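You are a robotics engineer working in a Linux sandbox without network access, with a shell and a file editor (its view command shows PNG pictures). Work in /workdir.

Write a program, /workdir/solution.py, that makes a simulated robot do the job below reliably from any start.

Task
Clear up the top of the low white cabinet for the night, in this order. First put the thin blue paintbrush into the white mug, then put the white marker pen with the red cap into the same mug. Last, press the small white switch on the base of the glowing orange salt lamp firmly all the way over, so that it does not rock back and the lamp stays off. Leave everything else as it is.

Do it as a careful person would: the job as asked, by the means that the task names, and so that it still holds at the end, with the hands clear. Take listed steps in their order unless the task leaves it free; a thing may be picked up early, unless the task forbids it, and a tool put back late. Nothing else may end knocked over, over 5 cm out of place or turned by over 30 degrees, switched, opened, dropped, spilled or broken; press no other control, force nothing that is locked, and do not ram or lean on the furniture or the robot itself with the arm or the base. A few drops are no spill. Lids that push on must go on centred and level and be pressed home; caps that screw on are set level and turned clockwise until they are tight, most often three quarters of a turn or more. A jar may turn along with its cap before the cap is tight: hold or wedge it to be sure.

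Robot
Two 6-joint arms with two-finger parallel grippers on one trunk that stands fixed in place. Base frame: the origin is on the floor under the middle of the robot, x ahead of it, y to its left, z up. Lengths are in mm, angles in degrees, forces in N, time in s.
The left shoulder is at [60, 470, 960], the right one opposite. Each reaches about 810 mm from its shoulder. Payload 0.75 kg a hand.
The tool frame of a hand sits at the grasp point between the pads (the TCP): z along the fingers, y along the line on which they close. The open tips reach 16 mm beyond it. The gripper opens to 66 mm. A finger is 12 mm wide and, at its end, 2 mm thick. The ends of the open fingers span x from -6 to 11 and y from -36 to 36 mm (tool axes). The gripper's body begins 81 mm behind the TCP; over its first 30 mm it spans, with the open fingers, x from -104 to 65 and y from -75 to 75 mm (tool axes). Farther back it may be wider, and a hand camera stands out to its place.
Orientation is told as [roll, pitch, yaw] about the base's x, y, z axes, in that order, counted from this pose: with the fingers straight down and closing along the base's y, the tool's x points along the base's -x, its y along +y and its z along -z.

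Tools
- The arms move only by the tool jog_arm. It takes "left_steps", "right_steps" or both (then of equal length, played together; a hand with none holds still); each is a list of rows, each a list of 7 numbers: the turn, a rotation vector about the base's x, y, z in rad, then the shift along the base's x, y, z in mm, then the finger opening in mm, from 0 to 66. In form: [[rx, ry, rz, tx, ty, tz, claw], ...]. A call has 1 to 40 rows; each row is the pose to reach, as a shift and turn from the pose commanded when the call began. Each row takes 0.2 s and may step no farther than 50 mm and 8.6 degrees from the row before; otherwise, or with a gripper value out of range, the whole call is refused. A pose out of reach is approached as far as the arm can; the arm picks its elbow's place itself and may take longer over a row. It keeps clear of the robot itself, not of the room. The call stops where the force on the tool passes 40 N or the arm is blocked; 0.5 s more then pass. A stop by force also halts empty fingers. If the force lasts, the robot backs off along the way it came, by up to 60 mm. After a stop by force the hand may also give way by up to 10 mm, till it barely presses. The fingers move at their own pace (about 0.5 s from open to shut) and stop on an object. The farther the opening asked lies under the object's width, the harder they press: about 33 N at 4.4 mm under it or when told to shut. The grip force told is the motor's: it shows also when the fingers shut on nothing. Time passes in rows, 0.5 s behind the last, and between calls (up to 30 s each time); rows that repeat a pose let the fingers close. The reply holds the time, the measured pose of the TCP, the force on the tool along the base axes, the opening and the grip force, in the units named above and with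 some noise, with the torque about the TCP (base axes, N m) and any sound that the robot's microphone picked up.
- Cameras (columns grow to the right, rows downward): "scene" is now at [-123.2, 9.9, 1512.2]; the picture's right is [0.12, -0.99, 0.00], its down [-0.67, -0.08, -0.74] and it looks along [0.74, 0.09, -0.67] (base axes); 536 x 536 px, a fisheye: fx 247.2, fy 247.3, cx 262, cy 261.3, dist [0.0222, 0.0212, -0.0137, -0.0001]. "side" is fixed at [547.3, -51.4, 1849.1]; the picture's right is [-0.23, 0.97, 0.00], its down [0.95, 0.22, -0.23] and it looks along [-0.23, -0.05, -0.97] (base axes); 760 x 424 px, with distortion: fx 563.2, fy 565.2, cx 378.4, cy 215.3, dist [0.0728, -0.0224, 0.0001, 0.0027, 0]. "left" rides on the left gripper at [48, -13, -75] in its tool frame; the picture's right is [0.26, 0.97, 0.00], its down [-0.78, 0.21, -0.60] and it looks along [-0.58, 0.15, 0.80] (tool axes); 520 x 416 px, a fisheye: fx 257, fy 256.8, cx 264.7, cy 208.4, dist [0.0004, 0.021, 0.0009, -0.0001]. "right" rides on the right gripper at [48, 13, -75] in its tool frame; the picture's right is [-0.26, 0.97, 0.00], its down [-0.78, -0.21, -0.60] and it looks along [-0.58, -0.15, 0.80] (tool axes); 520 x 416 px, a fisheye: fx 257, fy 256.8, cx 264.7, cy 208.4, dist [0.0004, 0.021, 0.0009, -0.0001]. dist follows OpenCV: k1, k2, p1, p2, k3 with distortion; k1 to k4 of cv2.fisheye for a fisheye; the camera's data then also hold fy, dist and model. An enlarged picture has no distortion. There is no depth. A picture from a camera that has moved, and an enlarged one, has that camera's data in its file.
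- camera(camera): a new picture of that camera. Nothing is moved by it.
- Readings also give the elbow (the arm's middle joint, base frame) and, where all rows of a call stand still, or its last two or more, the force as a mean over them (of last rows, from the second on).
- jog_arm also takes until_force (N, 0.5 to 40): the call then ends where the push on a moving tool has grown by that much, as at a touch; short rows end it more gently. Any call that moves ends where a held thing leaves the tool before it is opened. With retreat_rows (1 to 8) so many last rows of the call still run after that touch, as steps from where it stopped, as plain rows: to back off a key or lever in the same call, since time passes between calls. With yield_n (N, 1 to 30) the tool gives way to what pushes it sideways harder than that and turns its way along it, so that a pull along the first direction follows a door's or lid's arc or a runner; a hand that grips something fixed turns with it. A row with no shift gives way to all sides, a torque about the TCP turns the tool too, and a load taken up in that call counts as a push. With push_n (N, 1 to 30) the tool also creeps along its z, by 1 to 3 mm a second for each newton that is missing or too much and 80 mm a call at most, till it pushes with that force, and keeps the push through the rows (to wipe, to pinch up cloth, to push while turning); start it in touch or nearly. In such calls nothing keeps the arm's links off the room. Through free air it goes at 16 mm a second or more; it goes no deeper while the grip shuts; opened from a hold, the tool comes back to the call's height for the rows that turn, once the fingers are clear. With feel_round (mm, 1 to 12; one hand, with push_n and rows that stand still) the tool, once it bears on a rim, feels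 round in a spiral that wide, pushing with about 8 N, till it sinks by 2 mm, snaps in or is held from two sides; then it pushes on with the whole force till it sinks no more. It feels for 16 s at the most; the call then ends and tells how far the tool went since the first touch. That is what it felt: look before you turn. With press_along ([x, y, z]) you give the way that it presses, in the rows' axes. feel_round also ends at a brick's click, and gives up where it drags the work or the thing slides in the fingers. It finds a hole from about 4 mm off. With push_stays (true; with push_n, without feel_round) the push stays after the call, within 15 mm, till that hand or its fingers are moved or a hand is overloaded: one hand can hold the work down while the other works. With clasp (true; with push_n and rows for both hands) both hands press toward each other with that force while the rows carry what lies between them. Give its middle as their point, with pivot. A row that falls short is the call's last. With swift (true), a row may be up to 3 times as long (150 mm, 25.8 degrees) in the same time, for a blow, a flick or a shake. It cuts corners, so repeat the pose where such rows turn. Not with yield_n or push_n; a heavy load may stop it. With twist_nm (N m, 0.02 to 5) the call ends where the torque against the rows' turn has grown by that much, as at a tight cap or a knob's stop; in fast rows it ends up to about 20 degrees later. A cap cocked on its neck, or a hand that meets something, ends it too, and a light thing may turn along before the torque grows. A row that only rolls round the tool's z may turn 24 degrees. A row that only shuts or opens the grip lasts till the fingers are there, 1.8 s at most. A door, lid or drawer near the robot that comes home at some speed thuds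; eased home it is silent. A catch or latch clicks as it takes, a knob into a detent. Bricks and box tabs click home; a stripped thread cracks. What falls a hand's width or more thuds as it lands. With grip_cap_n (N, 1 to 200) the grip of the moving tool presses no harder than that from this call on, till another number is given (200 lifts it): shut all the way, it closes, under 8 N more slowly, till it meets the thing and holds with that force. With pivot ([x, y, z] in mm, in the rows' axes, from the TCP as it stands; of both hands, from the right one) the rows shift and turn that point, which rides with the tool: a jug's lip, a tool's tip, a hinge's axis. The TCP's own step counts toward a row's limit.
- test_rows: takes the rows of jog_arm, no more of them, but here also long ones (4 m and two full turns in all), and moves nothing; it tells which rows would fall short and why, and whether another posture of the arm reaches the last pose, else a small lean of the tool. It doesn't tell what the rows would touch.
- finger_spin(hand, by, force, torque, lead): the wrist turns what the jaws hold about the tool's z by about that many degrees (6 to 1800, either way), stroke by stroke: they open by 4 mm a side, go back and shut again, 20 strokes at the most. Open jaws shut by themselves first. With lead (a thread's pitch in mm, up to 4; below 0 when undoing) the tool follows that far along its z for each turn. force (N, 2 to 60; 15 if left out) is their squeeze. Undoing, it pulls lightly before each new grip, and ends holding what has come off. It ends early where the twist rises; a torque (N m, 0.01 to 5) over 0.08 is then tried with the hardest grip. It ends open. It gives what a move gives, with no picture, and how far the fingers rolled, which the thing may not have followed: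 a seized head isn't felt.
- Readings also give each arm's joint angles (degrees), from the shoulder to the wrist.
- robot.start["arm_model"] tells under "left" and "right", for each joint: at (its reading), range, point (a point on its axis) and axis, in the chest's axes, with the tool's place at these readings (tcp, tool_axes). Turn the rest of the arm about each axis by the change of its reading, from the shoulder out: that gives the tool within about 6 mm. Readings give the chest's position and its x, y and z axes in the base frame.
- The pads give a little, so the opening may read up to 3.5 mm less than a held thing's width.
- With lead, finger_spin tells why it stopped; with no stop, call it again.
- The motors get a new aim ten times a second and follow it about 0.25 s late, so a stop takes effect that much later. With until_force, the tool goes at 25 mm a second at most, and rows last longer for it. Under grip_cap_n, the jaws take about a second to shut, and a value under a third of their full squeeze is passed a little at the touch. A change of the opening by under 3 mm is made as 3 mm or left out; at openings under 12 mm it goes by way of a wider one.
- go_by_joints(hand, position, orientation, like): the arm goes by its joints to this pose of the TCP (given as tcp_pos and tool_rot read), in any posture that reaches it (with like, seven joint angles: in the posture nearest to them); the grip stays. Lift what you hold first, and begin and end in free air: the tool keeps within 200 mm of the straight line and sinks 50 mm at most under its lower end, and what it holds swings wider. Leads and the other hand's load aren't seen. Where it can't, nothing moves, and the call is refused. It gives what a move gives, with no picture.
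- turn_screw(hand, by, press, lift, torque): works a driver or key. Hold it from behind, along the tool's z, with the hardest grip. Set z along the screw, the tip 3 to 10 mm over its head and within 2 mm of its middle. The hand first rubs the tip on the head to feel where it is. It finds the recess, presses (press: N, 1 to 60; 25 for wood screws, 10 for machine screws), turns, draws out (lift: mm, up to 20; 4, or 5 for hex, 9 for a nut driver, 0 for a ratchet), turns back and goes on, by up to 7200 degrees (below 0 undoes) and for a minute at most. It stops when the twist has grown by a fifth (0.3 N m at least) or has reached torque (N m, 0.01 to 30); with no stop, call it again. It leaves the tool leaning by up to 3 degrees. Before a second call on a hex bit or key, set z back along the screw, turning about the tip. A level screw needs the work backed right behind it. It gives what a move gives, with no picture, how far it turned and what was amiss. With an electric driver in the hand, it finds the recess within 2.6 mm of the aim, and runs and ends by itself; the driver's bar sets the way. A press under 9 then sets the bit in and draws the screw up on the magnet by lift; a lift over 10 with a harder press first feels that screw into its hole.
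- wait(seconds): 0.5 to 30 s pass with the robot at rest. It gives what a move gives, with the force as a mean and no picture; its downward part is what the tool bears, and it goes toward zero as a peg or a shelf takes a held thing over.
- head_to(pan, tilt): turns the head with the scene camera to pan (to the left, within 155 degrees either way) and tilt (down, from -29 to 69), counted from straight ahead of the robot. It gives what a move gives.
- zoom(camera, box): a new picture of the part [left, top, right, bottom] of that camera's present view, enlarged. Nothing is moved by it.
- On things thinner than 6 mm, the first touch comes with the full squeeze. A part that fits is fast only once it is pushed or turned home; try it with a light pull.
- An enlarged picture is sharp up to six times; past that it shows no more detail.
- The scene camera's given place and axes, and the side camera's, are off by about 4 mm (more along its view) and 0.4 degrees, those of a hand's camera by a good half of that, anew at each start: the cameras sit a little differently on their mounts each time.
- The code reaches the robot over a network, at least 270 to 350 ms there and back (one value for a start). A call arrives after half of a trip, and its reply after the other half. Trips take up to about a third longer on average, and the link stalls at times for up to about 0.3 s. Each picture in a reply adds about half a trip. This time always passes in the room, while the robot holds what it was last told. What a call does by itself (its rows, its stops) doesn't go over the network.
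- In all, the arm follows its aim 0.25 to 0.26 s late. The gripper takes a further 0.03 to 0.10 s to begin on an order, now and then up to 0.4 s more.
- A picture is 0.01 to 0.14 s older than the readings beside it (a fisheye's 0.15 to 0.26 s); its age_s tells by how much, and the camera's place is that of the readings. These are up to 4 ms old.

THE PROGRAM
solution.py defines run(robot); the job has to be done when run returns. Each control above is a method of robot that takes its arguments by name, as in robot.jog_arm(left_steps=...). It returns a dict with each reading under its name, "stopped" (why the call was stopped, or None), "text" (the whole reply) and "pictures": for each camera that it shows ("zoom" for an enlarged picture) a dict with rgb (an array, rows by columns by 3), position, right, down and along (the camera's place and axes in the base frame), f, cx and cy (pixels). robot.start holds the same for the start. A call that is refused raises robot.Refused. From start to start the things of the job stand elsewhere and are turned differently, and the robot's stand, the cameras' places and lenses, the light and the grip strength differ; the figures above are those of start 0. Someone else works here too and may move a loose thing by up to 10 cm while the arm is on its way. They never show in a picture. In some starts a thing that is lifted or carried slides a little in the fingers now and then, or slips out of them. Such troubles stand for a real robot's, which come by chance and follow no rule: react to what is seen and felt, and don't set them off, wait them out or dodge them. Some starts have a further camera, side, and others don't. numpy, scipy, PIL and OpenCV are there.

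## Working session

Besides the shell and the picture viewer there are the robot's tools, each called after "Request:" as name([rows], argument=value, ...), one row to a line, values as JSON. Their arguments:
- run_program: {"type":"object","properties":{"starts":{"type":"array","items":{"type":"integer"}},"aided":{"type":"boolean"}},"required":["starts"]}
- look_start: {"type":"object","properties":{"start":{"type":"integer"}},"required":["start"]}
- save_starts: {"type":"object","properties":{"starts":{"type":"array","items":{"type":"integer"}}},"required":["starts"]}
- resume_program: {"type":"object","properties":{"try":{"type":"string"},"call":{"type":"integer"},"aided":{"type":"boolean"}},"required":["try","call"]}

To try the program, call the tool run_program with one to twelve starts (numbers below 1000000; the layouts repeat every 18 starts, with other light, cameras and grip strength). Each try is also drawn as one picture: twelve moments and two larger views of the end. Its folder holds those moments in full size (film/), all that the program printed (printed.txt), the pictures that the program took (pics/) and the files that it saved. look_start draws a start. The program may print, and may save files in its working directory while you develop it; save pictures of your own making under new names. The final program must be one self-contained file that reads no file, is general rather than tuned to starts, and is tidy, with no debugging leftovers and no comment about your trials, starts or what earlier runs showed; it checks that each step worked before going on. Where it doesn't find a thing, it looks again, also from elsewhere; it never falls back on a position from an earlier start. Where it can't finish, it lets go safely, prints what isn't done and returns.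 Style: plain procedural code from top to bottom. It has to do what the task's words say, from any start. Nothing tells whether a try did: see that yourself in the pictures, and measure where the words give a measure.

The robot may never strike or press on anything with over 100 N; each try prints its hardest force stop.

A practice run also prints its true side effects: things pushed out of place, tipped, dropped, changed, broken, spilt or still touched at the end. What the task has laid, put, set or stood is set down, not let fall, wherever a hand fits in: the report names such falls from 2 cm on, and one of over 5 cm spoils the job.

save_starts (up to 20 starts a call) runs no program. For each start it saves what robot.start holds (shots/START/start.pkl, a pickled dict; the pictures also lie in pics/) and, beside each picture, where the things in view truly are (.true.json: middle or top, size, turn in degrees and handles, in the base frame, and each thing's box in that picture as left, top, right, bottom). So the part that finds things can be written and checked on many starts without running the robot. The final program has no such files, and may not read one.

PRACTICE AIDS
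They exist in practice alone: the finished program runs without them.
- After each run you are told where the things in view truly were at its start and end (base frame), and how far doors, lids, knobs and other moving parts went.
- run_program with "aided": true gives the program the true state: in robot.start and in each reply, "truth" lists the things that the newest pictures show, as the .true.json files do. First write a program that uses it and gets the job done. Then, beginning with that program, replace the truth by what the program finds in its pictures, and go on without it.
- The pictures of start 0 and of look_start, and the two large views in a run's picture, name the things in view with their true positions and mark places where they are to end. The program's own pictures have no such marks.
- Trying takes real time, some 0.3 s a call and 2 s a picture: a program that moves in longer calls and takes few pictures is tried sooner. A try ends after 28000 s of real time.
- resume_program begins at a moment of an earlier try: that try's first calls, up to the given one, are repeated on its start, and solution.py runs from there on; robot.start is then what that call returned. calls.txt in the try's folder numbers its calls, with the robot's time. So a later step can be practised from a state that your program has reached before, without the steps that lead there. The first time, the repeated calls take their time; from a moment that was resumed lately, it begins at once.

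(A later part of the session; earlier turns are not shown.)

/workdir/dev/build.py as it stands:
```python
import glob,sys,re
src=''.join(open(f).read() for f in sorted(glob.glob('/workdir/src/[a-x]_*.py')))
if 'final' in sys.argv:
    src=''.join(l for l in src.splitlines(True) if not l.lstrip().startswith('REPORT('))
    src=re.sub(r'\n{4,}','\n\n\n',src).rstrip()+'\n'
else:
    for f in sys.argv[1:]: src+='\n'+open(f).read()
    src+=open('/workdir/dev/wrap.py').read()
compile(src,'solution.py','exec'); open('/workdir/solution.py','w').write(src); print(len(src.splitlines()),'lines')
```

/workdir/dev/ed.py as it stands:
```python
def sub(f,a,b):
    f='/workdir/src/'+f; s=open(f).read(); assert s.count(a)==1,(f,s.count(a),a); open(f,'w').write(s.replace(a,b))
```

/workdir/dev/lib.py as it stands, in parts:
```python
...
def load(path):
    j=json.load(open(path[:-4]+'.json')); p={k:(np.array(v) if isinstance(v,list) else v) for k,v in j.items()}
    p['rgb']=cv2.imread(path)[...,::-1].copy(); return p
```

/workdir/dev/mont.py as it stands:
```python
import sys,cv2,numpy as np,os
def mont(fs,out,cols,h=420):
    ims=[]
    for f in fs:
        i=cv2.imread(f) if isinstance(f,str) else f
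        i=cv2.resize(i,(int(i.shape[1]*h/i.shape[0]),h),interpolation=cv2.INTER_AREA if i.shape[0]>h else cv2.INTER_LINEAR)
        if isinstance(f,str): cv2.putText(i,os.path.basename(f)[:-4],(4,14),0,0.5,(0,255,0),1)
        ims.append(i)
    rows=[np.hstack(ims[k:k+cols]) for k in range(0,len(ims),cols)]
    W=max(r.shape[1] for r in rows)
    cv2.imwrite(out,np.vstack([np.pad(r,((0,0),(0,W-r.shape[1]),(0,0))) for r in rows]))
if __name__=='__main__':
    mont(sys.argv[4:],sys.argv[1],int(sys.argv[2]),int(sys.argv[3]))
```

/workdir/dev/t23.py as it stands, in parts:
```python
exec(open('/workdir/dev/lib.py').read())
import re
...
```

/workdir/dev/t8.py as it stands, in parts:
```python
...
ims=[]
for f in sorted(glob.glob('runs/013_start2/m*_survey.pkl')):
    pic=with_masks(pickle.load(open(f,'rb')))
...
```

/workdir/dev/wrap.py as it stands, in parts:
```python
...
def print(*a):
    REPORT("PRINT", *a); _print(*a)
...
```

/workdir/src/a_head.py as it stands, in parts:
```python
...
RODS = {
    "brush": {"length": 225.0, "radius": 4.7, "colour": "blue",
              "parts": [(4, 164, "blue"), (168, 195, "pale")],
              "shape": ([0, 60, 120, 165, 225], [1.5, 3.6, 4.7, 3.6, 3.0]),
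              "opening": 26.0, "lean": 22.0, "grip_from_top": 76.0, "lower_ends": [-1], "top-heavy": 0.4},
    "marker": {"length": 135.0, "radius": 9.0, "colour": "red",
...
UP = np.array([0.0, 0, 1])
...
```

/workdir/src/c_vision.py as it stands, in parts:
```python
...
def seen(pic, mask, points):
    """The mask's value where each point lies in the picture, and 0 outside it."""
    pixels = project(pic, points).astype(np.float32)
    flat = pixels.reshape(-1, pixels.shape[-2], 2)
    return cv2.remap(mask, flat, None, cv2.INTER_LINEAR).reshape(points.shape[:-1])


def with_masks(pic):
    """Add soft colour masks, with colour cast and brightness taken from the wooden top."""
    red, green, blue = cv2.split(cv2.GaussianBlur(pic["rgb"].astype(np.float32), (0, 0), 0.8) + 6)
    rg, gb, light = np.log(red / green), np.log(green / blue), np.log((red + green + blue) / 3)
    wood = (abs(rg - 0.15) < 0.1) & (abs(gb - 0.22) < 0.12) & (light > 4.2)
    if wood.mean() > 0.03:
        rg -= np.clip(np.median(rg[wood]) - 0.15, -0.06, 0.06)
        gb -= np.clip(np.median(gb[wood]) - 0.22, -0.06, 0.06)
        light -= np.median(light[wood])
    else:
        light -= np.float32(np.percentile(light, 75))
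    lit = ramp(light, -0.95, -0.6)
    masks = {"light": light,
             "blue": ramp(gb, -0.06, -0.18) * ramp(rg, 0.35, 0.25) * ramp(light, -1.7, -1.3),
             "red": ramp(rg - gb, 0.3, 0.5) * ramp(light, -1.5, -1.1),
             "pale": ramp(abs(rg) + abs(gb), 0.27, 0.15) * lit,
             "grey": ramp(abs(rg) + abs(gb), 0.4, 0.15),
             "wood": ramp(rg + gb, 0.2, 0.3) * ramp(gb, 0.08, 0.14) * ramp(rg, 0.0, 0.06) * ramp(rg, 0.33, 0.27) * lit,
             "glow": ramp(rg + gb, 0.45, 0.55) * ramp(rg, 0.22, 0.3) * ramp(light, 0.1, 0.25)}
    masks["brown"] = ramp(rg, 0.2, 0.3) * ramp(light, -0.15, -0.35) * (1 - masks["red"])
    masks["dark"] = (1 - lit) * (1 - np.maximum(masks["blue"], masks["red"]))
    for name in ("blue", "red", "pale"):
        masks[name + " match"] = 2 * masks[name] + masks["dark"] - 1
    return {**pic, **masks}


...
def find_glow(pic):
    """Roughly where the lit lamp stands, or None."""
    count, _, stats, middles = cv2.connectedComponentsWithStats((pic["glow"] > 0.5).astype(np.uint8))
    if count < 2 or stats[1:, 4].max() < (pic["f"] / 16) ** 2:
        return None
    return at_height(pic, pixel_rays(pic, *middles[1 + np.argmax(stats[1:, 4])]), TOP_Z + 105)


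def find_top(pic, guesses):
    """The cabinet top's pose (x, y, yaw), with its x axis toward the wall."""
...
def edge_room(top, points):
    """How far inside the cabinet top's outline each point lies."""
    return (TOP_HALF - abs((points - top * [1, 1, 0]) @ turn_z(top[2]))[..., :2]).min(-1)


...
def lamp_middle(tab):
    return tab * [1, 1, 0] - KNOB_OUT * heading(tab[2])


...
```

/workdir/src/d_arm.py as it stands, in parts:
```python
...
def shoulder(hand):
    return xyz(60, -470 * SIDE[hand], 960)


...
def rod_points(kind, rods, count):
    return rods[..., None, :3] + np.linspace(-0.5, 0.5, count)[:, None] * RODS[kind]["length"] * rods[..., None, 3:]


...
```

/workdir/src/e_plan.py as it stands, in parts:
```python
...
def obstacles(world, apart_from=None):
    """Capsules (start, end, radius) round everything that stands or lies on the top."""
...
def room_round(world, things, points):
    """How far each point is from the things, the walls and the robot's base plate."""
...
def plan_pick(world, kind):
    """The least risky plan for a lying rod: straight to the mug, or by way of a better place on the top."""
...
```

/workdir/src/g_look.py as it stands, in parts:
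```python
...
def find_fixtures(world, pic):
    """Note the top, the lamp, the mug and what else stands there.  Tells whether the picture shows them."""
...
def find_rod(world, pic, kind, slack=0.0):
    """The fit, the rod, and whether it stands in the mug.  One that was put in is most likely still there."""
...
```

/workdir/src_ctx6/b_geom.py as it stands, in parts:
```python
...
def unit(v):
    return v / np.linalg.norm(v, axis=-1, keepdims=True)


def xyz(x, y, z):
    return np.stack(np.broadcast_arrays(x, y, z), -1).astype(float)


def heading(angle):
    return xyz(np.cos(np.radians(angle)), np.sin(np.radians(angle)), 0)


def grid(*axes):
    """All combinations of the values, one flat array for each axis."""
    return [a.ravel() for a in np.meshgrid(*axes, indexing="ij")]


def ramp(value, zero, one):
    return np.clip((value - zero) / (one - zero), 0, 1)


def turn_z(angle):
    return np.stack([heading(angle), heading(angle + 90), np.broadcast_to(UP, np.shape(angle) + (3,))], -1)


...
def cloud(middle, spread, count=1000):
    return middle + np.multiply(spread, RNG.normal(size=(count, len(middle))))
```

```bash
cd /workdir && cat > dev/t24.py <<'E'
import os; os.environ['OMP_NUM_THREADS']='1'; os.environ['OPENBLAS_NUM_THREADS']='1'
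exec(open('/workdir/dev/lib.py').read())
cv2.setNumThreads(1)
import re
part=int(sys.argv[1]); R=np.random.default_rng(part)
runs={}
for d in sorted(glob.glob('/workdir/runs/02[025]*')): runs[int(d.split('start')[1])%18]=d
out=[]
for lay in sorted(runs)[part::2]:
    d=runs[lay]; pic=with_masks(pickle.load(open(sorted(glob.glob(d+'/m*_survey.pkl'))[0],'rb')))
    lamp=find_glow(pic); top=find_top(pic,cloud(lamp*[1,1,0],[80,150,45],5000))
    w={'top':top,'lamp':lamp,'done':{},'put in':set(),'wide':pic,'rods':{}}
    if not find_fixtures(w,pic): print(lay,'no'); continue
    base={k:find_rod(w,pic,k)[1] for k in RODS}
    line=[]
    for kind in RODS:
        n=0
        for _ in range(200):
            w['rods']={k:v.copy() for k,v in base.items()}
            if kind=='marker':
                h=unit(w['mug']*[1,1,0]-shoulder('right')*[1,1,0])@turn_z(R.uniform(-50,50))
                ax=unit(h*0.68+UP); w['rods']['brush']=np.append(w['mug']*[1,1,0]-30*h+747*UP+112*ax,ax)
            rod=base[kind].copy(); rod[:3]+=R.uniform(50,100)*heading(R.uniform(0,360)); rod[3:]=turn_z(R.uniform(-20,20))@rod[3:]
            pts=rod_points(kind,rod,15); room=room_round(w,obstacles(w,kind),pts).min()-RODS[kind]['radius']
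            if edge_room(w['top'],pts).min()<5 or room<8: continue
            w['rods'][kind]=rod; p=plan_pick(w,kind); line.append('%s%.1f(%d)'%('r' if 'laid' in p else '',p['risk'],room)); out.append((lay,kind,p['risk'],room,rod,d))
            n+=1
            if n==6: break
        line.append('|')
    print(lay,*line,flush=True)
pickle.dump(out,open(f'/tmp/t24_{part}.pkl','wb'))
E
(timeout 560 python3 dev/t24.py 0 > /tmp/a0.txt 2>&1 & timeout 560 python3 dev/t24.py 1 > /tmp/a1.txt 2>&1; wait); cat /tmp/a0.txt /tmp/a1.txt
```

```text
0 r0.6(143) r0.6(48) r0.6(42) r0.6(32) r0.6(114) r0.6(29) | 0.8(61) 0.7(94) 0.9(30) 0.8(129) 1.4(42) 0.6(61) |
Traceback (most recent call last):
  File "/workdir/dev/t24.py", line 11, in <module>
    lamp=find_glow(pic); top=find_top(pic,cloud(lamp*[1,1,0],[80,150,45],5000))
                                                ~~~~^~~~~~~~
TypeError: can't multiply sequence by non-int of type 'NoneType'
1 r0.9(171) r0.9(146) r0.8(140) r0.8(132) r0.9(118) r0.9(165) | 1.0(40) r1.7(10) 1.8(46) 1.1(41) 1.0(66) r2.4(16) |
3 r0.5(119) r0.5(100) r0.5(127) 0.3(30) r0.5(150) 0.5(62) | 1.5(51) 0.7(75) 0.6(74) 0.6(45) 1.1(39) 1.3(28) |
5 r0.7(121) r0.7(118) r0.7(185) r0.7(83) r0.7(98) r0.8(127) | 1.0(36) 1.4(80) 1.1(70) 0.6(104) 1.4(96) 0.8(66) |
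7 r0.6(143) r0.6(97) r0.6(141) r0.6(156) r0.6(113) r0.6(159) | 0.8(79) 0.7(71) 0.6(36) 0.8(35) 0.5(97) 1.5(43) |
9 r1.2(8) r1.4(43) r1.2(26) r1.4(43) r1.3(43) r1.3(43) | 1.4(32) 1.3(53) 0.8(72) 1.0(31) 1.7(39) 1.1(51) |
11 r1.0(87) r1.0(72) r1.1(55) r1.0(98) r1.0(85) r1.0(118) | 0.7(38) 0.6(55) 0.6(79) 0.9(28) 0.6(26) 0.7(78) |
13 0.3(54) 0.4(139) 0.1(117) 0.2(179) 0.2(117) 0.1(121) | 0.8(20) 1.1(15) 0.6(41) 0.6(45) 0.7(18) 0.9(64) |
15 r0.7(40) r0.7(14) r0.7(39) 0.4(38) r0.7(102) r0.6(114) | 0.8(32) 1.5(55) 0.8(67) 1.5(71) 1.4(71) 1.0(87) |
17 r0.5(8) 0.6(34) r0.6(65) 0.2(80) 0.6(39) 0.2(51) | 0.7(52) 1.1(40) 1.0(53) 0.6(68) 1.4(47) 0.7(58) |
```

```bash
cd /workdir && cat > dev/t25.py <<'E'
exec(open('/workdir/dev/lib.py').read())
import re
def stats(pic,lamp):
    pts=lamp*[1,1,0]+xyz(*grid([0],[-20,0,20],[820,850,880]))
    red, green, blue = cv2.split(cv2.GaussianBlur(pic["rgb"].astype(np.float32), (0, 0), 0.8) + 6)
    rg,gb=np.log(red/green),np.log(green/blue)
    return [float(np.median(seen(pic,m,pts))) for m in (rg,gb,pic['light'],pic['glow'],red,green,blue)]
rows=[]
for d in sorted(glob.glob('/workdir/runs/01[89]*')+glob.glob('/workdir/runs/02[025]*')):
    L=open(d+'/log.txt').read(); v=np.array([float(x) for x in re.search(r'\] switch \[([^\]]*)\]',L)[1].split()]); lamp=lamp_middle(v[:3])
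    sv=sorted(glob.glob(d+'/m*_survey.pkl'))
    wide=[f for f in sorted(glob.glob(d+'/pics/*_scene.png')) if '/000_' not in f]
    for name,p in (('wide',load(wide[0])),('first',pickle.load(open(sv[0],'rb'))),('last',pickle.load(open(sv[-1],'rb')))):
        p=with_masks(p); rows.append((name,d[14:],find_glow(p) is not None,stats(p,lamp)))
np.set_printoptions(precision=2)
for name in ('wide','first','last'):
    r=[x for x in rows if x[0]==name and not (name=='last' and x[1] in('018_start40','020_start59'))]; a=np.array([x[3] for x in r])
    print(name,len(r),'found',sum(x[2] for x in r)); print(np.percentile(a,[0,10,50,90,100],axis=0))
    for x in r:
        if x[2]==(name=='last'): print('  ',x[1],np.array(x[3]))
E
python3 dev/t25.py
```

```text
Traceback (most recent call last):
  File "/workdir/dev/t25.py", line 10, in <module>
    L=open(d+'/log.txt').read(); v=np.array([float(x) for x in re.search(r'\] switch \[([^\]]*)\]',L)[1].split()]); lamp=lamp_middle(v[:3])
                                                               ~~~~~~~~~~~~~~~~~~~~~~~~~~~~~~~~~~~~~~^^^
TypeError: 'NoneType' object is not subscriptable
```

```bash
cd /workdir && sed -i "s|    L=open(d+'/log.txt').read(); v=|    if '018_start40' in d: continue\n    L=open(d+'/log.txt').read(); v=|" dev/t25.py && python3 dev/t25.py
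```

```text
wide 59 found 59
[[  0.38   0.35   0.51   1.   198.42 121.31  81.84]
 [  0.42   0.36   0.63   1.   225.45 141.85  94.33]
 [  0.46   0.39   0.68   1.   240.36 151.1  102.24]
 [  0.49   0.43   0.73   1.   258.66 165.97 112.04]
 [  0.54   0.46   0.75   1.   260.83 171.31 120.2 ]]
first 59 found 55
[[  0.24   0.26   0.39   0.   215.77 145.66 106.13]
 [  0.27   0.29   0.43   0.84 243.63 167.52 119.69]
 [  0.36   0.32   0.47   1.   258.51 178.81 130.13]
 [  0.39   0.36   0.5    1.   260.77 195.92 145.7 ]
 [  0.42   0.4    0.52   1.   260.89 205.08 152.38]]
   018_start30 [  0.25   0.33   0.42   0.39 260.26 202.62 145.57]
   020_start60 [  0.24   0.33   0.42   0.   260.14 205.08 147.21]
   022_start67 [  0.31   0.36   0.39   0.32 260.76 191.93 134.25]
   025_start92 [  0.29   0.31   0.42   0.44 260.65 194.88 142.22]
last 58 found 0
[[  0.18   0.07   0.08   0.   133.53 101.72  87.87]
 [  0.22   0.1    0.1    0.   154.14 119.54 103.28]
 [  0.26   0.13   0.13   0.   167.33 128.32 112.67]
 [  0.3    0.17   0.17   0.   184.07 141.93 124.63]
 [  0.34   0.19   0.2    0.   196.58 151.19 136.59]]
```

```bash
cd /workdir && python3 - <<'E'
import sys
sys.path.insert(0,'dev')
from ed import sub
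sub('c_vision.py','"glow": ramp(rg + gb, 0.45, 0.55) * ramp(rg, 0.22, 0.3) * ramp(light, 0.1, 0.25)}','"glow": ramp(rg + gb, 0.38, 0.46) * ramp(rg, 0.14, 0.2) * ramp(light, 0.26, 0.36)}')
E
cat >> dev/t25.py <<'E'
def areas(p):
    n,_,st,_=cv2.connectedComponentsWithStats((p['glow']>0.5).astype(np.uint8)); a=sorted(st[1:,4],reverse=True)+[0,0]
    return np.array(a[:2])/(p['f']/16)**2
A={'wide':[],'first':[],'last':[]}
for d in sorted(glob.glob('/workdir/runs/01[89]*')+glob.glob('/workdir/runs/02[025]*')):
    if '018_start40' in d or '020_start59' in d: continue
    sv=sorted(glob.glob(d+'/m*_survey.pkl')); wide=[f for f in sorted(glob.glob(d+'/pics/*_scene.png')) if '/000_' not in f]
    for name,p in (('wide',load(wide[0])),('first',pickle.load(open(sv[0],'rb'))),('last',pickle.load(open(sv[-1],'rb')))): A[name].append(areas(with_masks(p)))
for k,a in A.items(): print(k,'largest',np.percentile(np.array(a)[:,0],[0,10,50,90,100]),'second',np.percentile(np.array(a)[:,1],[50,90,100]))
E
python3 dev/t25.py | grep -v "^ *\["
```

```text
wide 59 found 59
first 59 found 59
last 58 found 0
wide largest [4.73 4.81 5.2  5.72 5.83] second [0.   0.02 0.06]
first largest [4.68 4.72 5.07 5.52 5.61] second [0.   0.   0.03]
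last largest [0.   0.   0.   0.   0.03] second [0. 0. 0.]
```

```bash
cd /workdir && cat > dev/t26.py <<'E'
import re,glob,numpy as np
D={}
for d in sorted(glob.glob('/workdir/runs/019*')+glob.glob('/workdir/runs/02[025]*')):
    hand=False
    for l in open(d+'/log.txt'):
        n=d[14:]+'/'+l[1:].split()[0]
        if 'switch plan' in l: hand=True
        if 'switch touch' in l: hand=False
        if '] switch [' in l: D.setdefault('switch hand' if hand else 'switch scene',[]).append((float(l.split()[-1]),n))
        if 'mug fit' in l: D.setdefault('mug',[]).append((float(l.split()[-1]),n))
        m=re.search(r'\] look (\w+) .* (\S+)$',l.strip())
        if m: D.setdefault('look '+m[1],[]).append((float(m[2]),n))
        if 'held expected' in l: D.setdefault('held',[]).append((float(l.split('fit ')[1].split()[0]),n))
        if '] way ' in l: D.setdefault('-way',[]).append((-float(l.split()[-1]),n))
        if ' worst ' in l: D.setdefault('-worst',[]).append((-float(l.split('worst ')[1].split()[0]),n))
for k,v in D.items(): print(k,len(v),np.percentile([x[0] for x in v],[5,25,50]).round(2),sorted(v)[:4])
E
python3 dev/t26.py; timeout 500 python3 dev/t24.py 0
```

```text
switch scene 272 [0.84 0.93 0.94] [(0.8, '020_start69/106'), (0.81, '020_start63/118'), (0.82, '020_start63/184'), (0.82, '020_start63/217')]
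mug 533 [0.62 0.85 0.93] [(0.4, '022_start64/148'), (0.44, '019_start46/279'), (0.44, '022_start66/155'), (0.45, '022_start66/98')]
-worst 645 [-0.07 -0.04 -0.03] [(-3.35, '019_start45/188'), (-0.27, '019_start45/166'), (-0.24, '020_start60/164'), (-0.18, '022_start76/122')]
look brush 214 [0.66 0.75 0.81] [(0.29, '025_start86/51'), (0.41, '020_start62/46'), (0.43, '019_start44/46'), (0.45, '022_start73/12')]
-way 103 [-0.86 -0.66 -0.23] [(-0.95, '020_start58/124'), (-0.94, '019_start40/166'), (-0.93, '019_start45/166'), (-0.9, '020_start60/164')]
held 164 [0.65 0.8  0.95] [(0.54, '020_start60/168'), (0.58, '019_start46/252'), (0.63, '019_start46/249'), (0.63, '025_start85/79')]
look marker 110 [0.51 0.6  0.68] [(0.28, '022_start74/113'), (0.37, '022_start76/110'), (0.43, '019_start45/147'), (0.44, '019_start46/231')]
switch hand 101 [0.75 0.82 0.86] [(0.67, '019_start45/278'), (0.67, '019_start52/164'), (0.67, '020_start60/211'), (0.74, '019_start44/159')]
0 r0.6(143) r0.6(48) r0.6(45) r0.6(32) r0.6(114) r0.6(29) | 0.7(61) 0.7(95) 0.9(31) 0.8(129) 1.4(42) 0.5(61) |
2 r1.0(98) r1.0(53) r1.2(89) r1.6(51) r0.9(89) r0.9(90) | 0.8(9) 1.1(29) 0.9(25) 0.7(27) 2.0(13) 1.8(15) |
4 r0.7(80) r0.7(79) r0.7(114) r0.7(81) r0.7(89) r0.7(63) | 0.9(66) 0.6(72) 0.7(35) 0.7(108) 1.5(69) 0.6(99) |
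6 r0.5(105) r0.5(114) r0.5(71) r0.5(107) r0.5(89) r0.5(131) | 0.8(54) 0.8(78) 1.5(17) 0.8(18) 1.3(46) 0.9(89) |
8 r0.9(46) r0.9(39) r0.9(151) r0.9(114) r0.9(74) r0.9(106) | 0.6(29) 1.0(25) 0.5(102) 1.2(44) 1.4(86) 1.5(31) |
10 r0.6(91) r0.6(109) r0.6(132) r0.6(116) r0.6(126) r0.6(131) | 0.7(16) 1.0(28) 0.6(68) 1.4(39) 0.6(61) 1.3(38) |
12 r0.5(126) r0.5(98) r0.5(118) r0.5(27) r0.6(12) r0.5(105) | 0.7(33) 1.6(40) 0.8(25) 0.7(36) 1.4(30) 0.7(42) |
14 r0.6(104) r0.6(81) r0.6(68) r0.6(125) r0.6(103) r0.6(94) | 0.6(12) 0.7(80) 0.6(68) 0.7(25) 0.6(69) 1.4(52) |
16 r0.7(87) r0.7(75) r0.7(93) r0.7(78) r0.7(156) r0.7(103) | 1.2(66) 1.0(66) 1.4(63) 1.2(29) 0.6(32) 0.6(31) |
```

```bash
cd /workdir && python3 dev/build.py final && python3 dev/lint.py && cp solution.py final_v1.py && md5sum solution.py
```

```text
1255 lines
undefined set()
'left' 'ij' 'down' 'along' 'dist' 'pale match' 'xyz' 'stopped' 'force' 'zoom' 'pan' 
longest [124, 124, 124, 124, 124, 124, 124, 124, 123, 122, 122, 122, 121, 121, 121, 121, 121, 120, 120, 120, 120, 120, 119, 119, 118, 117, 117, 117, 117, 117]
f071ec43e1d760cb06e5073a989986f3  solution.py
```

Request:
run_program(starts=[100,101,102,103,104,105,106,107,108,109,110,111])

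```text
start 100: the program ran to its end; ended at 327 s after 201 calls; force stops 0; side effects: none; picture: runs/026_start100/film.png
truly, at the start (base frame, mm): art brush middle [372.0, 278.0, 745.0], turned 145.0 degrees; mug middle [450.0, -219.0, 787.0], turned 37.0 degrees; marker pen middle [340.0, -141.0, 749.0], turned 91.0 degrees; lamp switch middle [420.0, -25.0, 764.0], slid to 5.0 (shut -5.0, open 5.0); lid middle [590.0, -310.0, 950.0], turned 90.0 degrees; salt lamp middle [489.0, -30.0, 840.0], turned 90.0 degrees; water bottle middle [590.0, -310.0, 846.0], turned 90.0 degrees; spray bottle trigger middle [602.0, -448.0, 965.0], turned to -0.0 degrees (shut 0.0, open 20.0); spray bottle middle [570.0, -430.0, 875.0], turned 150.0 degrees; salt lamp cord middle [593.0, 159.0, 755.0]; salt lamp plug middle [688.0, 210.0, 860.0], turned -90.0 degrees
truly, at the end (base frame, mm): art brush middle [456.0, -257.0, 839.0], turned -43.0 degrees; mug middle [450.0, -219.0, 787.0], turned 38.0 degrees; marker pen middle [449.0, -220.0, 814.0], turned 60.0 degrees; lamp switch middle [420.0, -36.0, 764.0], slid to -5.0 (shut -5.0, open 5.0); spray bottle trigger middle [602.0, -448.0, 965.0], turned to -0.0 degrees (shut 0.0, open 20.0); lid middle [590.0, -310.0, 950.0], turned 90.0 degrees; spray bottle middle [570.0, -430.0, 875.0], turned 150.0 degrees
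truly, parts that move: lamp switch slides from -5 (shut) to 5 (open) mm: 5 at the start, -5 to 5 on the way, -5 at the end; spray bottle trigger turns from 0 (shut) to 20 (open) degrees: -0 at the start, -0 to -0 on the way, -0 at the end; left cabinet door turns from 0 (shut) to 105 (open) degrees: 0 at the start, 0 to 0 on the way, 0 at the end; right cabinet door turns from 0 (shut) to 105 (open) degrees: 0 at the start, 0 to 0 on the way, 0 at the end
Trying again: the brush has been moved.
Done: put the paintbrush into the mug.
Done: put the marker into the mug.
Done: switch the lamp off.

start 101: the program ran to its end; ended at 337 s after 207 calls; force stops 0; side effects: none; picture: runs/026_start101/film.png
truly, at the start (base frame, mm): art brush middle [517.0, 309.0, 745.0], turned 146.0 degrees; mug middle [513.0, -391.0, 787.0], turned 170.0 degrees; marker pen middle [484.0, -130.0, 749.0], turned -106.0 degrees; lamp switch middle [570.0, 25.0, 764.0], slid to 5.0 (shut -5.0, open 5.0); salt lamp middle [639.0, 20.0, 840.0], turned 90.0 degrees
truly, at the end (base frame, mm): art brush middle [544.0, -424.0, 840.0], turned -69.0 degrees; mug middle [513.0, -391.0, 787.0], turned 171.0 degrees; marker pen middle [524.0, -385.0, 809.0], turned 84.0 degrees; lamp switch middle [570.0, 15.0, 764.0], slid to -5.0 (shut -5.0, open 5.0)
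truly, parts that move: lamp switch slides from -5 (shut) to 5 (open) mm: 5 at the start, -5 to 5 on the way, -5 at the end; left cabinet door turns from 0 (shut) to 105 (open) degrees: 0 at the start, 0 to 0 on the way, 0 at the end; right cabinet door turns from 0 (shut) to 105 (open) degrees: 0 at the start, 0 to 0 on the way, 0 at the end
Trying again: the brush has been moved.
Done: put the paintbrush into the mug.
Done: put the marker into the mug.
Done: switch the lamp off.

start 102: the program ran to its end; ended at 289 s after 183 calls; force stops 1, the hardest at 40 N; side effects: none; picture: runs/026_start102/film.png
truly, at the start (base frame, mm): art brush middle [383.0, 161.0, 745.0], turned 155.0 degrees; mug middle [384.0, -314.0, 787.0], turned -70.0 degrees; marker pen middle [404.0, -161.0, 749.0], turned -11.0 degrees; lamp switch middle [420.0, -25.0, 764.0], slid to 5.0 (shut -5.0, open 5.0); lid middle [590.0, -310.0, 950.0], turned 90.0 degrees; water bottle middle [590.0, -310.0, 846.0], turned 90.0 degrees; salt lamp middle [489.0, -30.0, 840.0], turned 90.0 degrees; spray bottle middle [570.0, -430.0, 875.0], turned 150.0 degrees
truly, at the end (base frame, mm): art brush middle [383.0, -329.0, 840.0], turned -80.0 degrees; mug middle [384.0, -314.0, 787.0], turned -70.0 degrees; marker pen middle [398.0, -287.0, 814.0], turned -91.0 degrees; lamp switch middle [420.0, -40.0, 764.0], slid to -5.0 (shut -5.0, open 5.0); spray bottle trigger middle [602.0, -448.0, 965.0], turned to -0.0 degrees (shut 0.0, open 20.0); lid middle [590.0, -310.0, 950.0], turned 90.0 degrees; spray bottle middle [570.0, -430.0, 875.0], turned 150.0 degrees
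truly, parts that move: lamp switch slides from -5 (shut) to 5 (open) mm: 5 at the start, -5 to 5 on the way, -5 at the end; left cabinet door turns from 0 (shut) to 105 (open) degrees: 0 at the start, 0 to 0 on the way, 0 at the end; right cabinet door turns from 0 (shut) to 105 (open) degrees: 0 at the start, 0 to 0 on the way, 0 at the end; spray bottle trigger turns from 0 (shut) to 20 (open) degrees: -0 at the start, -0 to -0 on the way, -0 at the end
Done: put the paintbrush into the mug.
Done: put the marker into the mug.
Done: switch the lamp off.

start 103: the program ran to its end; ended at 225 s after 146 calls; force stops 0; side effects: none; picture: runs/026_start103/film.png
truly, at the start (base frame, mm): art brush middle [486.0, -13.0, 745.0], turned -133.0 degrees; mug middle [521.0, -590.0, 787.0], turned 1.0 degrees; marker pen middle [542.0, -466.0, 749.0], turned 50.0 degrees; lamp switch middle [520.0, -225.0, 764.0], slid to 5.0 (shut -5.0, open 5.0); lid middle [690.0, -510.0, 950.0], turned 90.0 degrees; salt lamp middle [589.0, -230.0, 840.0], turned 90.0 degrees
truly, at the end (base frame, mm): art brush middle [504.0, -623.0, 840.0], turned -91.0 degrees; mug middle [521.0, -590.0, 787.0], turned 1.0 degrees; marker pen middle [493.0, -606.0, 815.0], turned 59.0 degrees; lamp switch middle [520.0, -235.0, 764.0], slid to -5.0 (shut -5.0, open 5.0)
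truly, parts that move: lamp switch slides from -5 (shut) to 5 (open) mm: 5 at the start, -5 to 5 on the way, -5 at the end; left cabinet door turns from 0 (shut) to 105 (open) degrees: 0 at the start, 0 to 0 on the way, 0 at the end; spray bottle trigger turns from 0 (shut) to 20 (open) degrees: -0 at the start, -0 to -0 on the way, -0 at the end; right cabinet door turns from 0 (shut) to 105 (open) degrees: 0 at the start, 0 to 0 on the way, 0 at the end
Done: put the paintbrush into the mug.
Done: put the marker into the mug.
Done: switch the lamp off.

start 104: the program ran to its end; ended at 867 s after 388 calls; force stops 0; side effects: brush on the floor; brush was dropped, not set down; picture: runs/026_start104/film.png
truly, at the start (base frame, mm): art brush middle [430.0, 298.0, 745.0], turned 14.0 degrees; mug middle [464.0, -328.0, 787.0], turned 0.0 degrees; marker pen middle [453.0, -121.0, 749.0], turned -173.0 degrees; lamp switch middle [470.0, 25.0, 764.0], slid to 5.0 (shut -5.0, open 5.0); lid middle [640.0, -260.0, 950.0], turned 90.0 degrees; water bottle middle [640.0, -260.0, 846.0], turned 90.0 degrees; salt lamp middle [539.0, 20.0, 840.0], turned 90.0 degrees; spray bottle trigger middle [652.0, -398.0, 965.0], turned to -0.0 degrees (shut 0.0, open 20.0); spray bottle middle [620.0, -380.0, 875.0], turned 150.0 degrees; salt lamp cord middle [643.0, 209.0, 755.0]
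truly, at the end (base frame, mm): art brush middle [627.0, -595.0, 4.0], turned -18.0 degrees; mug middle [464.0, -328.0, 787.0], turned 0.0 degrees; marker pen middle [453.0, -121.0, 749.0], turned -173.0 degrees; lamp switch middle [470.0, 25.0, 764.0], slid to 5.0 (shut -5.0, open 5.0)
truly, parts that move: lamp switch slides from -5 (shut) to 5 (open) mm: 5 at the start, 5 to 5 on the way, 5 at the end; spray bottle trigger turns from 0 (shut) to 20 (open) degrees: -0 at the start, -0 to -0 on the way, -0 at the end; left cabinet door turns from 0 (shut) to 105 (open) degrees: 0 at the start, 0 to 0 on the way, 0 at the end; right cabinet door turns from 0 (shut) to 105 (open) degrees: 0 at the start, 0 to 0 on the way, 0 at the end
Trying again: the right arm's move ended early (stopped in row 1 (right hand): the held thing left the tool; the commanded pose is now the measured one).
Trying again: the brush is not to be seen.
Trying again: the brush is not to be seen.
Trying again: the brush is not to be seen.
Trying again: the brush is not to be seen.
Trying again: the brush is not to be seen.
Trying again: the brush is not to be seen.
Trying again: the brush is not to be seen.
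Trying again: the brush is not to be seen.
Trying again: the brush is not to be seen.
Trying again: the brush is not to be seen.
Trying again: the brush is not to be seen.
Trying again: the brush is not to be seen.
Trying again: the brush is not to be seen.
Trying again: the brush is not to be seen.
Trying again: the brush is not to be seen.
Trying again: the brush is not to be seen.
Trying again: the brush is not to be seen.
Trying again: the brush is not to be seen.
Trying again: the brush is not to be seen.
Trying again: the brush is not to be seen.
Trying again: the brush is not to be seen.
Trying again: the brush is not to be seen.
Not done: put the paintbrush into the mug.
Not done: put the marker into the mug.
Not done: switch the lamp off.

start 105: the program ran to its end; ended at 284 s after 184 calls; force stops 0; side effects: none; picture: runs/026_start105/film.png
truly, at the start (base frame, mm): art brush middle [450.0, 109.0, 745.0], turned -82.0 degrees; mug middle [574.0, -247.0, 787.0], turned 138.0 degrees; marker pen middle [408.0, -165.0, 749.0], turned 86.0 degrees; lamp switch middle [520.0, -25.0, 764.0], slid to 5.0 (shut -5.0, open 5.0); salt lamp middle [589.0, -30.0, 840.0], turned 90.0 degrees; salt lamp cord middle [693.0, 159.0, 755.0]
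truly, at the end (base frame, mm): art brush middle [612.0, -281.0, 839.0], turned -43.0 degrees; mug middle [574.0, -248.0, 787.0], turned 138.0 degrees; marker pen middle [592.0, -283.0, 814.0], turned 11.0 degrees; lamp switch middle [520.0, -47.0, 764.0], slid to -5.0 (shut -5.0, open 5.0)
truly, parts that move: lamp switch slides from -5 (shut) to 5 (open) mm: 5 at the start, -5 to 5 on the way, -5 at the end; left cabinet door turns from 0 (shut) to 105 (open) degrees: 0 at the start, 0 to 0 on the way, 0 at the end; spray bottle trigger turns from 0 (shut) to 20 (open) degrees: -0 at the start, -0 to -0 on the way, -0 at the end; right cabinet door turns from 0 (shut) to 105 (open) degrees: 0 at the start, 0 to 0 on the way, 0 at the end
Done: put the paintbrush into the mug.
Done: put the marker into the mug.
Done: switch the lamp off.

start 106: the program ran to its end; ended at 297 s after 194 calls; force stops 0; side effects: none; picture: runs/026_start106/film.png
truly, at the start (base frame, mm): art brush middle [541.0, 268.0, 745.0], turned -82.0 degrees; mug middle [495.0, -386.0, 787.0], turned 85.0 degrees; marker pen middle [579.0, -163.0, 749.0], turned -179.0 degrees; lamp switch middle [570.0, -25.0, 764.0], slid to 5.0 (shut -5.0, open 5.0)
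truly, at the end (base frame, mm): art brush middle [504.0, -435.0, 839.0], turned -70.0 degrees; mug middle [495.0, -386.0, 787.0], turned 85.0 degrees; marker pen middle [509.0, -414.0, 813.0], turned -82.0 degrees; lamp switch middle [570.0, -35.0, 764.0], slid to -5.0 (shut -5.0, open 5.0)
truly, parts that move: lamp switch slides from -5 (shut) to 5 (open) mm: 5 at the start, -5 to 5 on the way, -5 at the end; left cabinet door turns from 0 (shut) to 105 (open) degrees: 0 at the start, 0 to 0 on the way, 0 at the end; right cabinet door turns from 0 (shut) to 105 (open) degrees: 0 at the start, 0 to 0 on the way, 0 at the end
Done: put the paintbrush into the mug.
Done: put the marker into the mug.
Done: switch the lamp off.

start 107: the program ran to its end; ended at 337 s after 205 calls; force stops 0; side effects: none; picture: runs/026_start107/film.png
truly, at the start (base frame, mm): art brush middle [420.0, 53.0, 745.0], turned 96.0 degrees; mug middle [457.0, -366.0, 787.0], turned 51.0 degrees; marker pen middle [521.0, -176.0, 749.0], turned -12.0 degrees; lamp switch middle [470.0, 25.0, 764.0], slid to 5.0 (shut -5.0, open 5.0); salt lamp middle [539.0, 20.0, 840.0], turned 90.0 degrees; lid middle [640.0, -260.0, 950.0], turned 90.0 degrees
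truly, at the end (base frame, mm): art brush middle [465.0, -407.0, 840.0], turned -58.0 degrees; mug middle [457.0, -366.0, 787.0], turned 51.0 degrees; marker pen middle [437.0, -389.0, 814.0], turned 36.0 degrees; lamp switch middle [470.0, 15.0, 764.0], slid to -5.0 (shut -5.0, open 5.0)
truly, parts that move: lamp switch slides from -5 (shut) to 5 (open) mm: 5 at the start, -5 to 5 on the way, -5 at the end; left cabinet door turns from 0 (shut) to 105 (open) degrees: 0 at the start, 0 to 0 on the way, 0 at the end; right cabinet door turns from 0 (shut) to 105 (open) degrees: 0 at the start, 0 to 0 on the way, 0 at the end
Trying again: the brush has been moved.
Done: put the paintbrush into the mug.
Done: put the marker into the mug.
Done: switch the lamp off.

start 108: the program ran to its end; ended at 297 s after 184 calls; force stops 0; side effects: none; picture: runs/026_start108/film.png
truly, at the start (base frame, mm): art brush middle [488.0, 260.0, 745.0], turned -61.0 degrees; mug middle [460.0, -401.0, 787.0], turned -22.0 degrees; marker pen middle [454.0, -117.0, 749.0], turned 166.0 degrees; lamp switch middle [470.0, 25.0, 764.0], slid to 5.0 (shut -5.0, open 5.0); salt lamp middle [539.0, 20.0, 840.0], turned 90.0 degrees; lid middle [640.0, -260.0, 950.0], turned 90.0 degrees
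truly, at the end (base frame, mm): art brush middle [438.0, -427.0, 840.0], turned -90.0 degrees; mug middle [460.0, -401.0, 787.0], turned -22.0 degrees; marker pen middle [452.0, -411.0, 812.0], turned -113.0 degrees; lamp switch middle [470.0, 11.0, 764.0], slid to -5.0 (shut -5.0, open 5.0)
truly, parts that move: lamp switch slides from -5 (shut) to 5 (open) mm: 5 at the start, -5 to 5 on the way, -5 at the end; left cabinet door turns from 0 (shut) to 105 (open) degrees: 0 at the start, 0 to 0 on the way, 0 at the end; right cabinet door turns from 0 (shut) to 105 (open) degrees: 0 at the start, 0 to 0 on the way, 0 at the end
Done: put the paintbrush into the mug.
Done: put the marker into the mug.
Done: switch the lamp off.

start 109: the program ran to its end; ended at 297 s after 181 calls; force stops 0; side effects: none; picture: runs/026_start109/film.png
truly, at the start (base frame, mm): art brush middle [468.0, 324.0, 745.0], turned -105.0 degrees; mug middle [593.0, -187.0, 787.0], turned 148.0 degrees; marker pen middle [524.0, -43.0, 749.0], turned 99.0 degrees; lamp switch middle [570.0, 25.0, 764.0], slid to 5.0 (shut -5.0, open 5.0); salt lamp middle [638.0, 20.0, 840.0], turned 90.0 degrees; lid middle [740.0, -260.0, 950.0], turned 90.0 degrees
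truly, at the end (base frame, mm): art brush middle [636.0, -215.0, 839.0], turned -32.0 degrees; mug middle [593.0, -187.0, 787.0], turned 147.0 degrees; marker pen middle [606.0, -219.0, 814.0], turned 33.0 degrees; lamp switch middle [570.0, 15.0, 764.0], slid to -5.0 (shut -5.0, open 5.0)
truly, parts that move: lamp switch slides from -5 (shut) to 5 (open) mm: 5 at the start, -5 to 5 on the way, -5 at the end; left cabinet door turns from 0 (shut) to 105 (open) degrees: 0 at the start, 0 to 0 on the way, 0 at the end; right cabinet door turns from 0 (shut) to 105 (open) degrees: 0 at the start, 0 to 0 on the way, 0 at the end
Done: put the paintbrush into the mug.
Done: put the marker into the mug.
Done: switch the lamp off.

start 110: the program ran to its end; ended at 426 s after 248 calls; force stops 0; side effects: none; picture: runs/026_start110/film.png
truly, at the start (base frame, mm): art brush middle [611.0, 215.0, 745.0], turned 83.0 degrees; mug middle [597.0, -214.0, 787.0], turned 74.0 degrees; marker pen middle [514.0, -98.0, 749.0], turned -10.0 degrees; lamp switch middle [570.0, 25.0, 764.0], slid to 5.0 (shut -5.0, open 5.0); salt lamp middle [639.0, 20.0, 840.0], turned 90.0 degrees; lid middle [740.0, -260.0, 950.0], turned 90.0 degrees
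truly, at the end (base frame, mm): art brush middle [625.0, -233.0, 839.0], turned 1.0 degrees; mug middle [597.0, -214.0, 787.0], turned 74.0 degrees; marker pen middle [602.0, -216.0, 814.0], turned -6.0 degrees; lamp switch middle [570.0, 15.0, 764.0], slid to -5.0 (shut -5.0, open 5.0)
truly, parts that move: lamp switch slides from -5 (shut) to 5 (open) mm: 5 at the start, -5 to 5 on the way, -5 at the end; left cabinet door turns from 0 (shut) to 105 (open) degrees: 0 at the start, 0 to 0 on the way, 0 at the end; right cabinet door turns from 0 (shut) to 105 (open) degrees: 0 at the start, 0 to 0 on the way, 0 at the end
Trying again: the right arm's move ended early (stopped in row 1 (right hand): the held thing left the tool; the commanded pose is now the measured one).
Trying again: the right arm's move ended early (stopped in row 4 (right hand): the held thing left the tool; the commanded pose is now the measured one).
Done: put the paintbrush into the mug.
Done: put the marker into the mug.
Done: switch the lamp off.

start 111: the program ran to its end; ended at 292 s after 182 calls; force stops 0; side effects: none; picture: runs/026_start111/film.png
truly, at the start (base frame, mm): art brush middle [324.0, 152.0, 745.0], turned 97.0 degrees; mug middle [344.0, -378.0, 787.0], turned -156.0 degrees; marker pen middle [381.0, -214.0, 749.0], turned 17.0 degrees; lamp switch middle [420.0, -25.0, 764.0], slid to 5.0 (shut -5.0, open 5.0); lid middle [590.0, -310.0, 950.0], turned 90.0 degrees; water bottle middle [590.0, -310.0, 846.0], turned 90.0 degrees; salt lamp middle [489.0, -30.0, 840.0], turned 90.0 degrees; spray bottle middle [570.0, -430.0, 875.0], turned 150.0 degrees
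truly, at the end (base frame, mm): art brush middle [377.0, -400.0, 840.0], turned -65.0 degrees; mug middle [344.0, -378.0, 787.0], turned -156.0 degrees; marker pen middle [354.0, -395.0, 814.0], turned 49.0 degrees; lamp switch middle [420.0, -38.0, 764.0], slid to -5.0 (shut -5.0, open 5.0); spray bottle trigger middle [602.0, -448.0, 965.0], turned to -0.0 degrees (shut 0.0, open 20.0); lid middle [590.0, -310.0, 950.0], turned 90.0 degrees; spray bottle middle [570.0, -430.0, 875.0], turned 150.0 degrees
truly, parts that move: lamp switch slides from -5 (shut) to 5 (open) mm: 5 at the start, -5 to 5 on the way, -5 at the end; left cabinet door turns from 0 (shut) to 105 (open) degrees: 0 at the start, 0 to 0 on the way, 0 at the end; spray bottle trigger turns from 0 (shut) to 20 (open) degrees: -0 at the start, -0 to -0 on the way, -0 at the end; right cabinet door turns from 0 (shut) to 105 (open) degrees: 0 at the start, 0 to 0 on the way, 0 at the end
Done: put the paintbrush into the mug.
Done: put the marker into the mug.
Done: switch the lamp off.
```

```bash
cd /workdir && sed -n 55,90p runs/026_start104/calls.txt | cut -c1-140; ls runs/026_start104/pics/*.png | sed -n 14,26p; ls runs/026_start104/film
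```

```text
55 104.9 s jog_arm
56 105.9 s jog_arm
57 106.9 s jog_arm
58 107.9 s jog_arm
59 108.9 s jog_arm
60 109.9 s jog_arm
61 110.9 s jog_arm
62 112.0 s jog_arm
63 113.6 s jog_arm
64 115.2 s jog_arm
65 122.1 s jog_arm
66 123.9 s jog_arm
67 124.2 s zoom
68 125.8 s jog_arm
69 126.1 s zoom
70 127.5 s jog_arm
71 128.5 s jog_arm
72 129.6 s jog_arm
73 130.6 s jog_arm
74 131.6 s jog_arm
75 132.6 s jog_arm
76 133.6 s jog_arm
77 135.4 s jog_arm
78 137.0 s jog_arm
79 139.2 s jog_arm
80 144.6 s jog_arm
81 145.9 s head_to
82 146.2 s camera
83 146.7 s zoom
84 147.2 s zoom
85 147.6 s zoom
86 152.4 s jog_arm
87 152.7 s camera
88 157.0 s jog_arm
89 162.0 s jog_arm
90 162.3 s camera
runs/026_start104/pics/056_zoom.png
runs/026_start104/pics/057_zoom.png
runs/026_start104/pics/061_right.png
runs/026_start104/pics/064_right.png
runs/026_start104/pics/082_zoom.png
runs/026_start104/pics/084_zoom.png
runs/026_start104/pics/100_scene.png
runs/026_start104/pics/101_zoom.png
runs/026_start104/pics/102_zoom.png
runs/026_start104/pics/103_zoom.png
runs/026_start104/pics/105_right.png
runs/026_start104/pics/109_right.png
runs/026_start104/pics/113_left.png
00_0s.png
01_46s.png
02_84s.png
03_146s.png
04_226s.png
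05_308s.png
06_406s.png
07_505s.png
08_572s.png
09_638s.png
10_736s.png
11_867s.png
```

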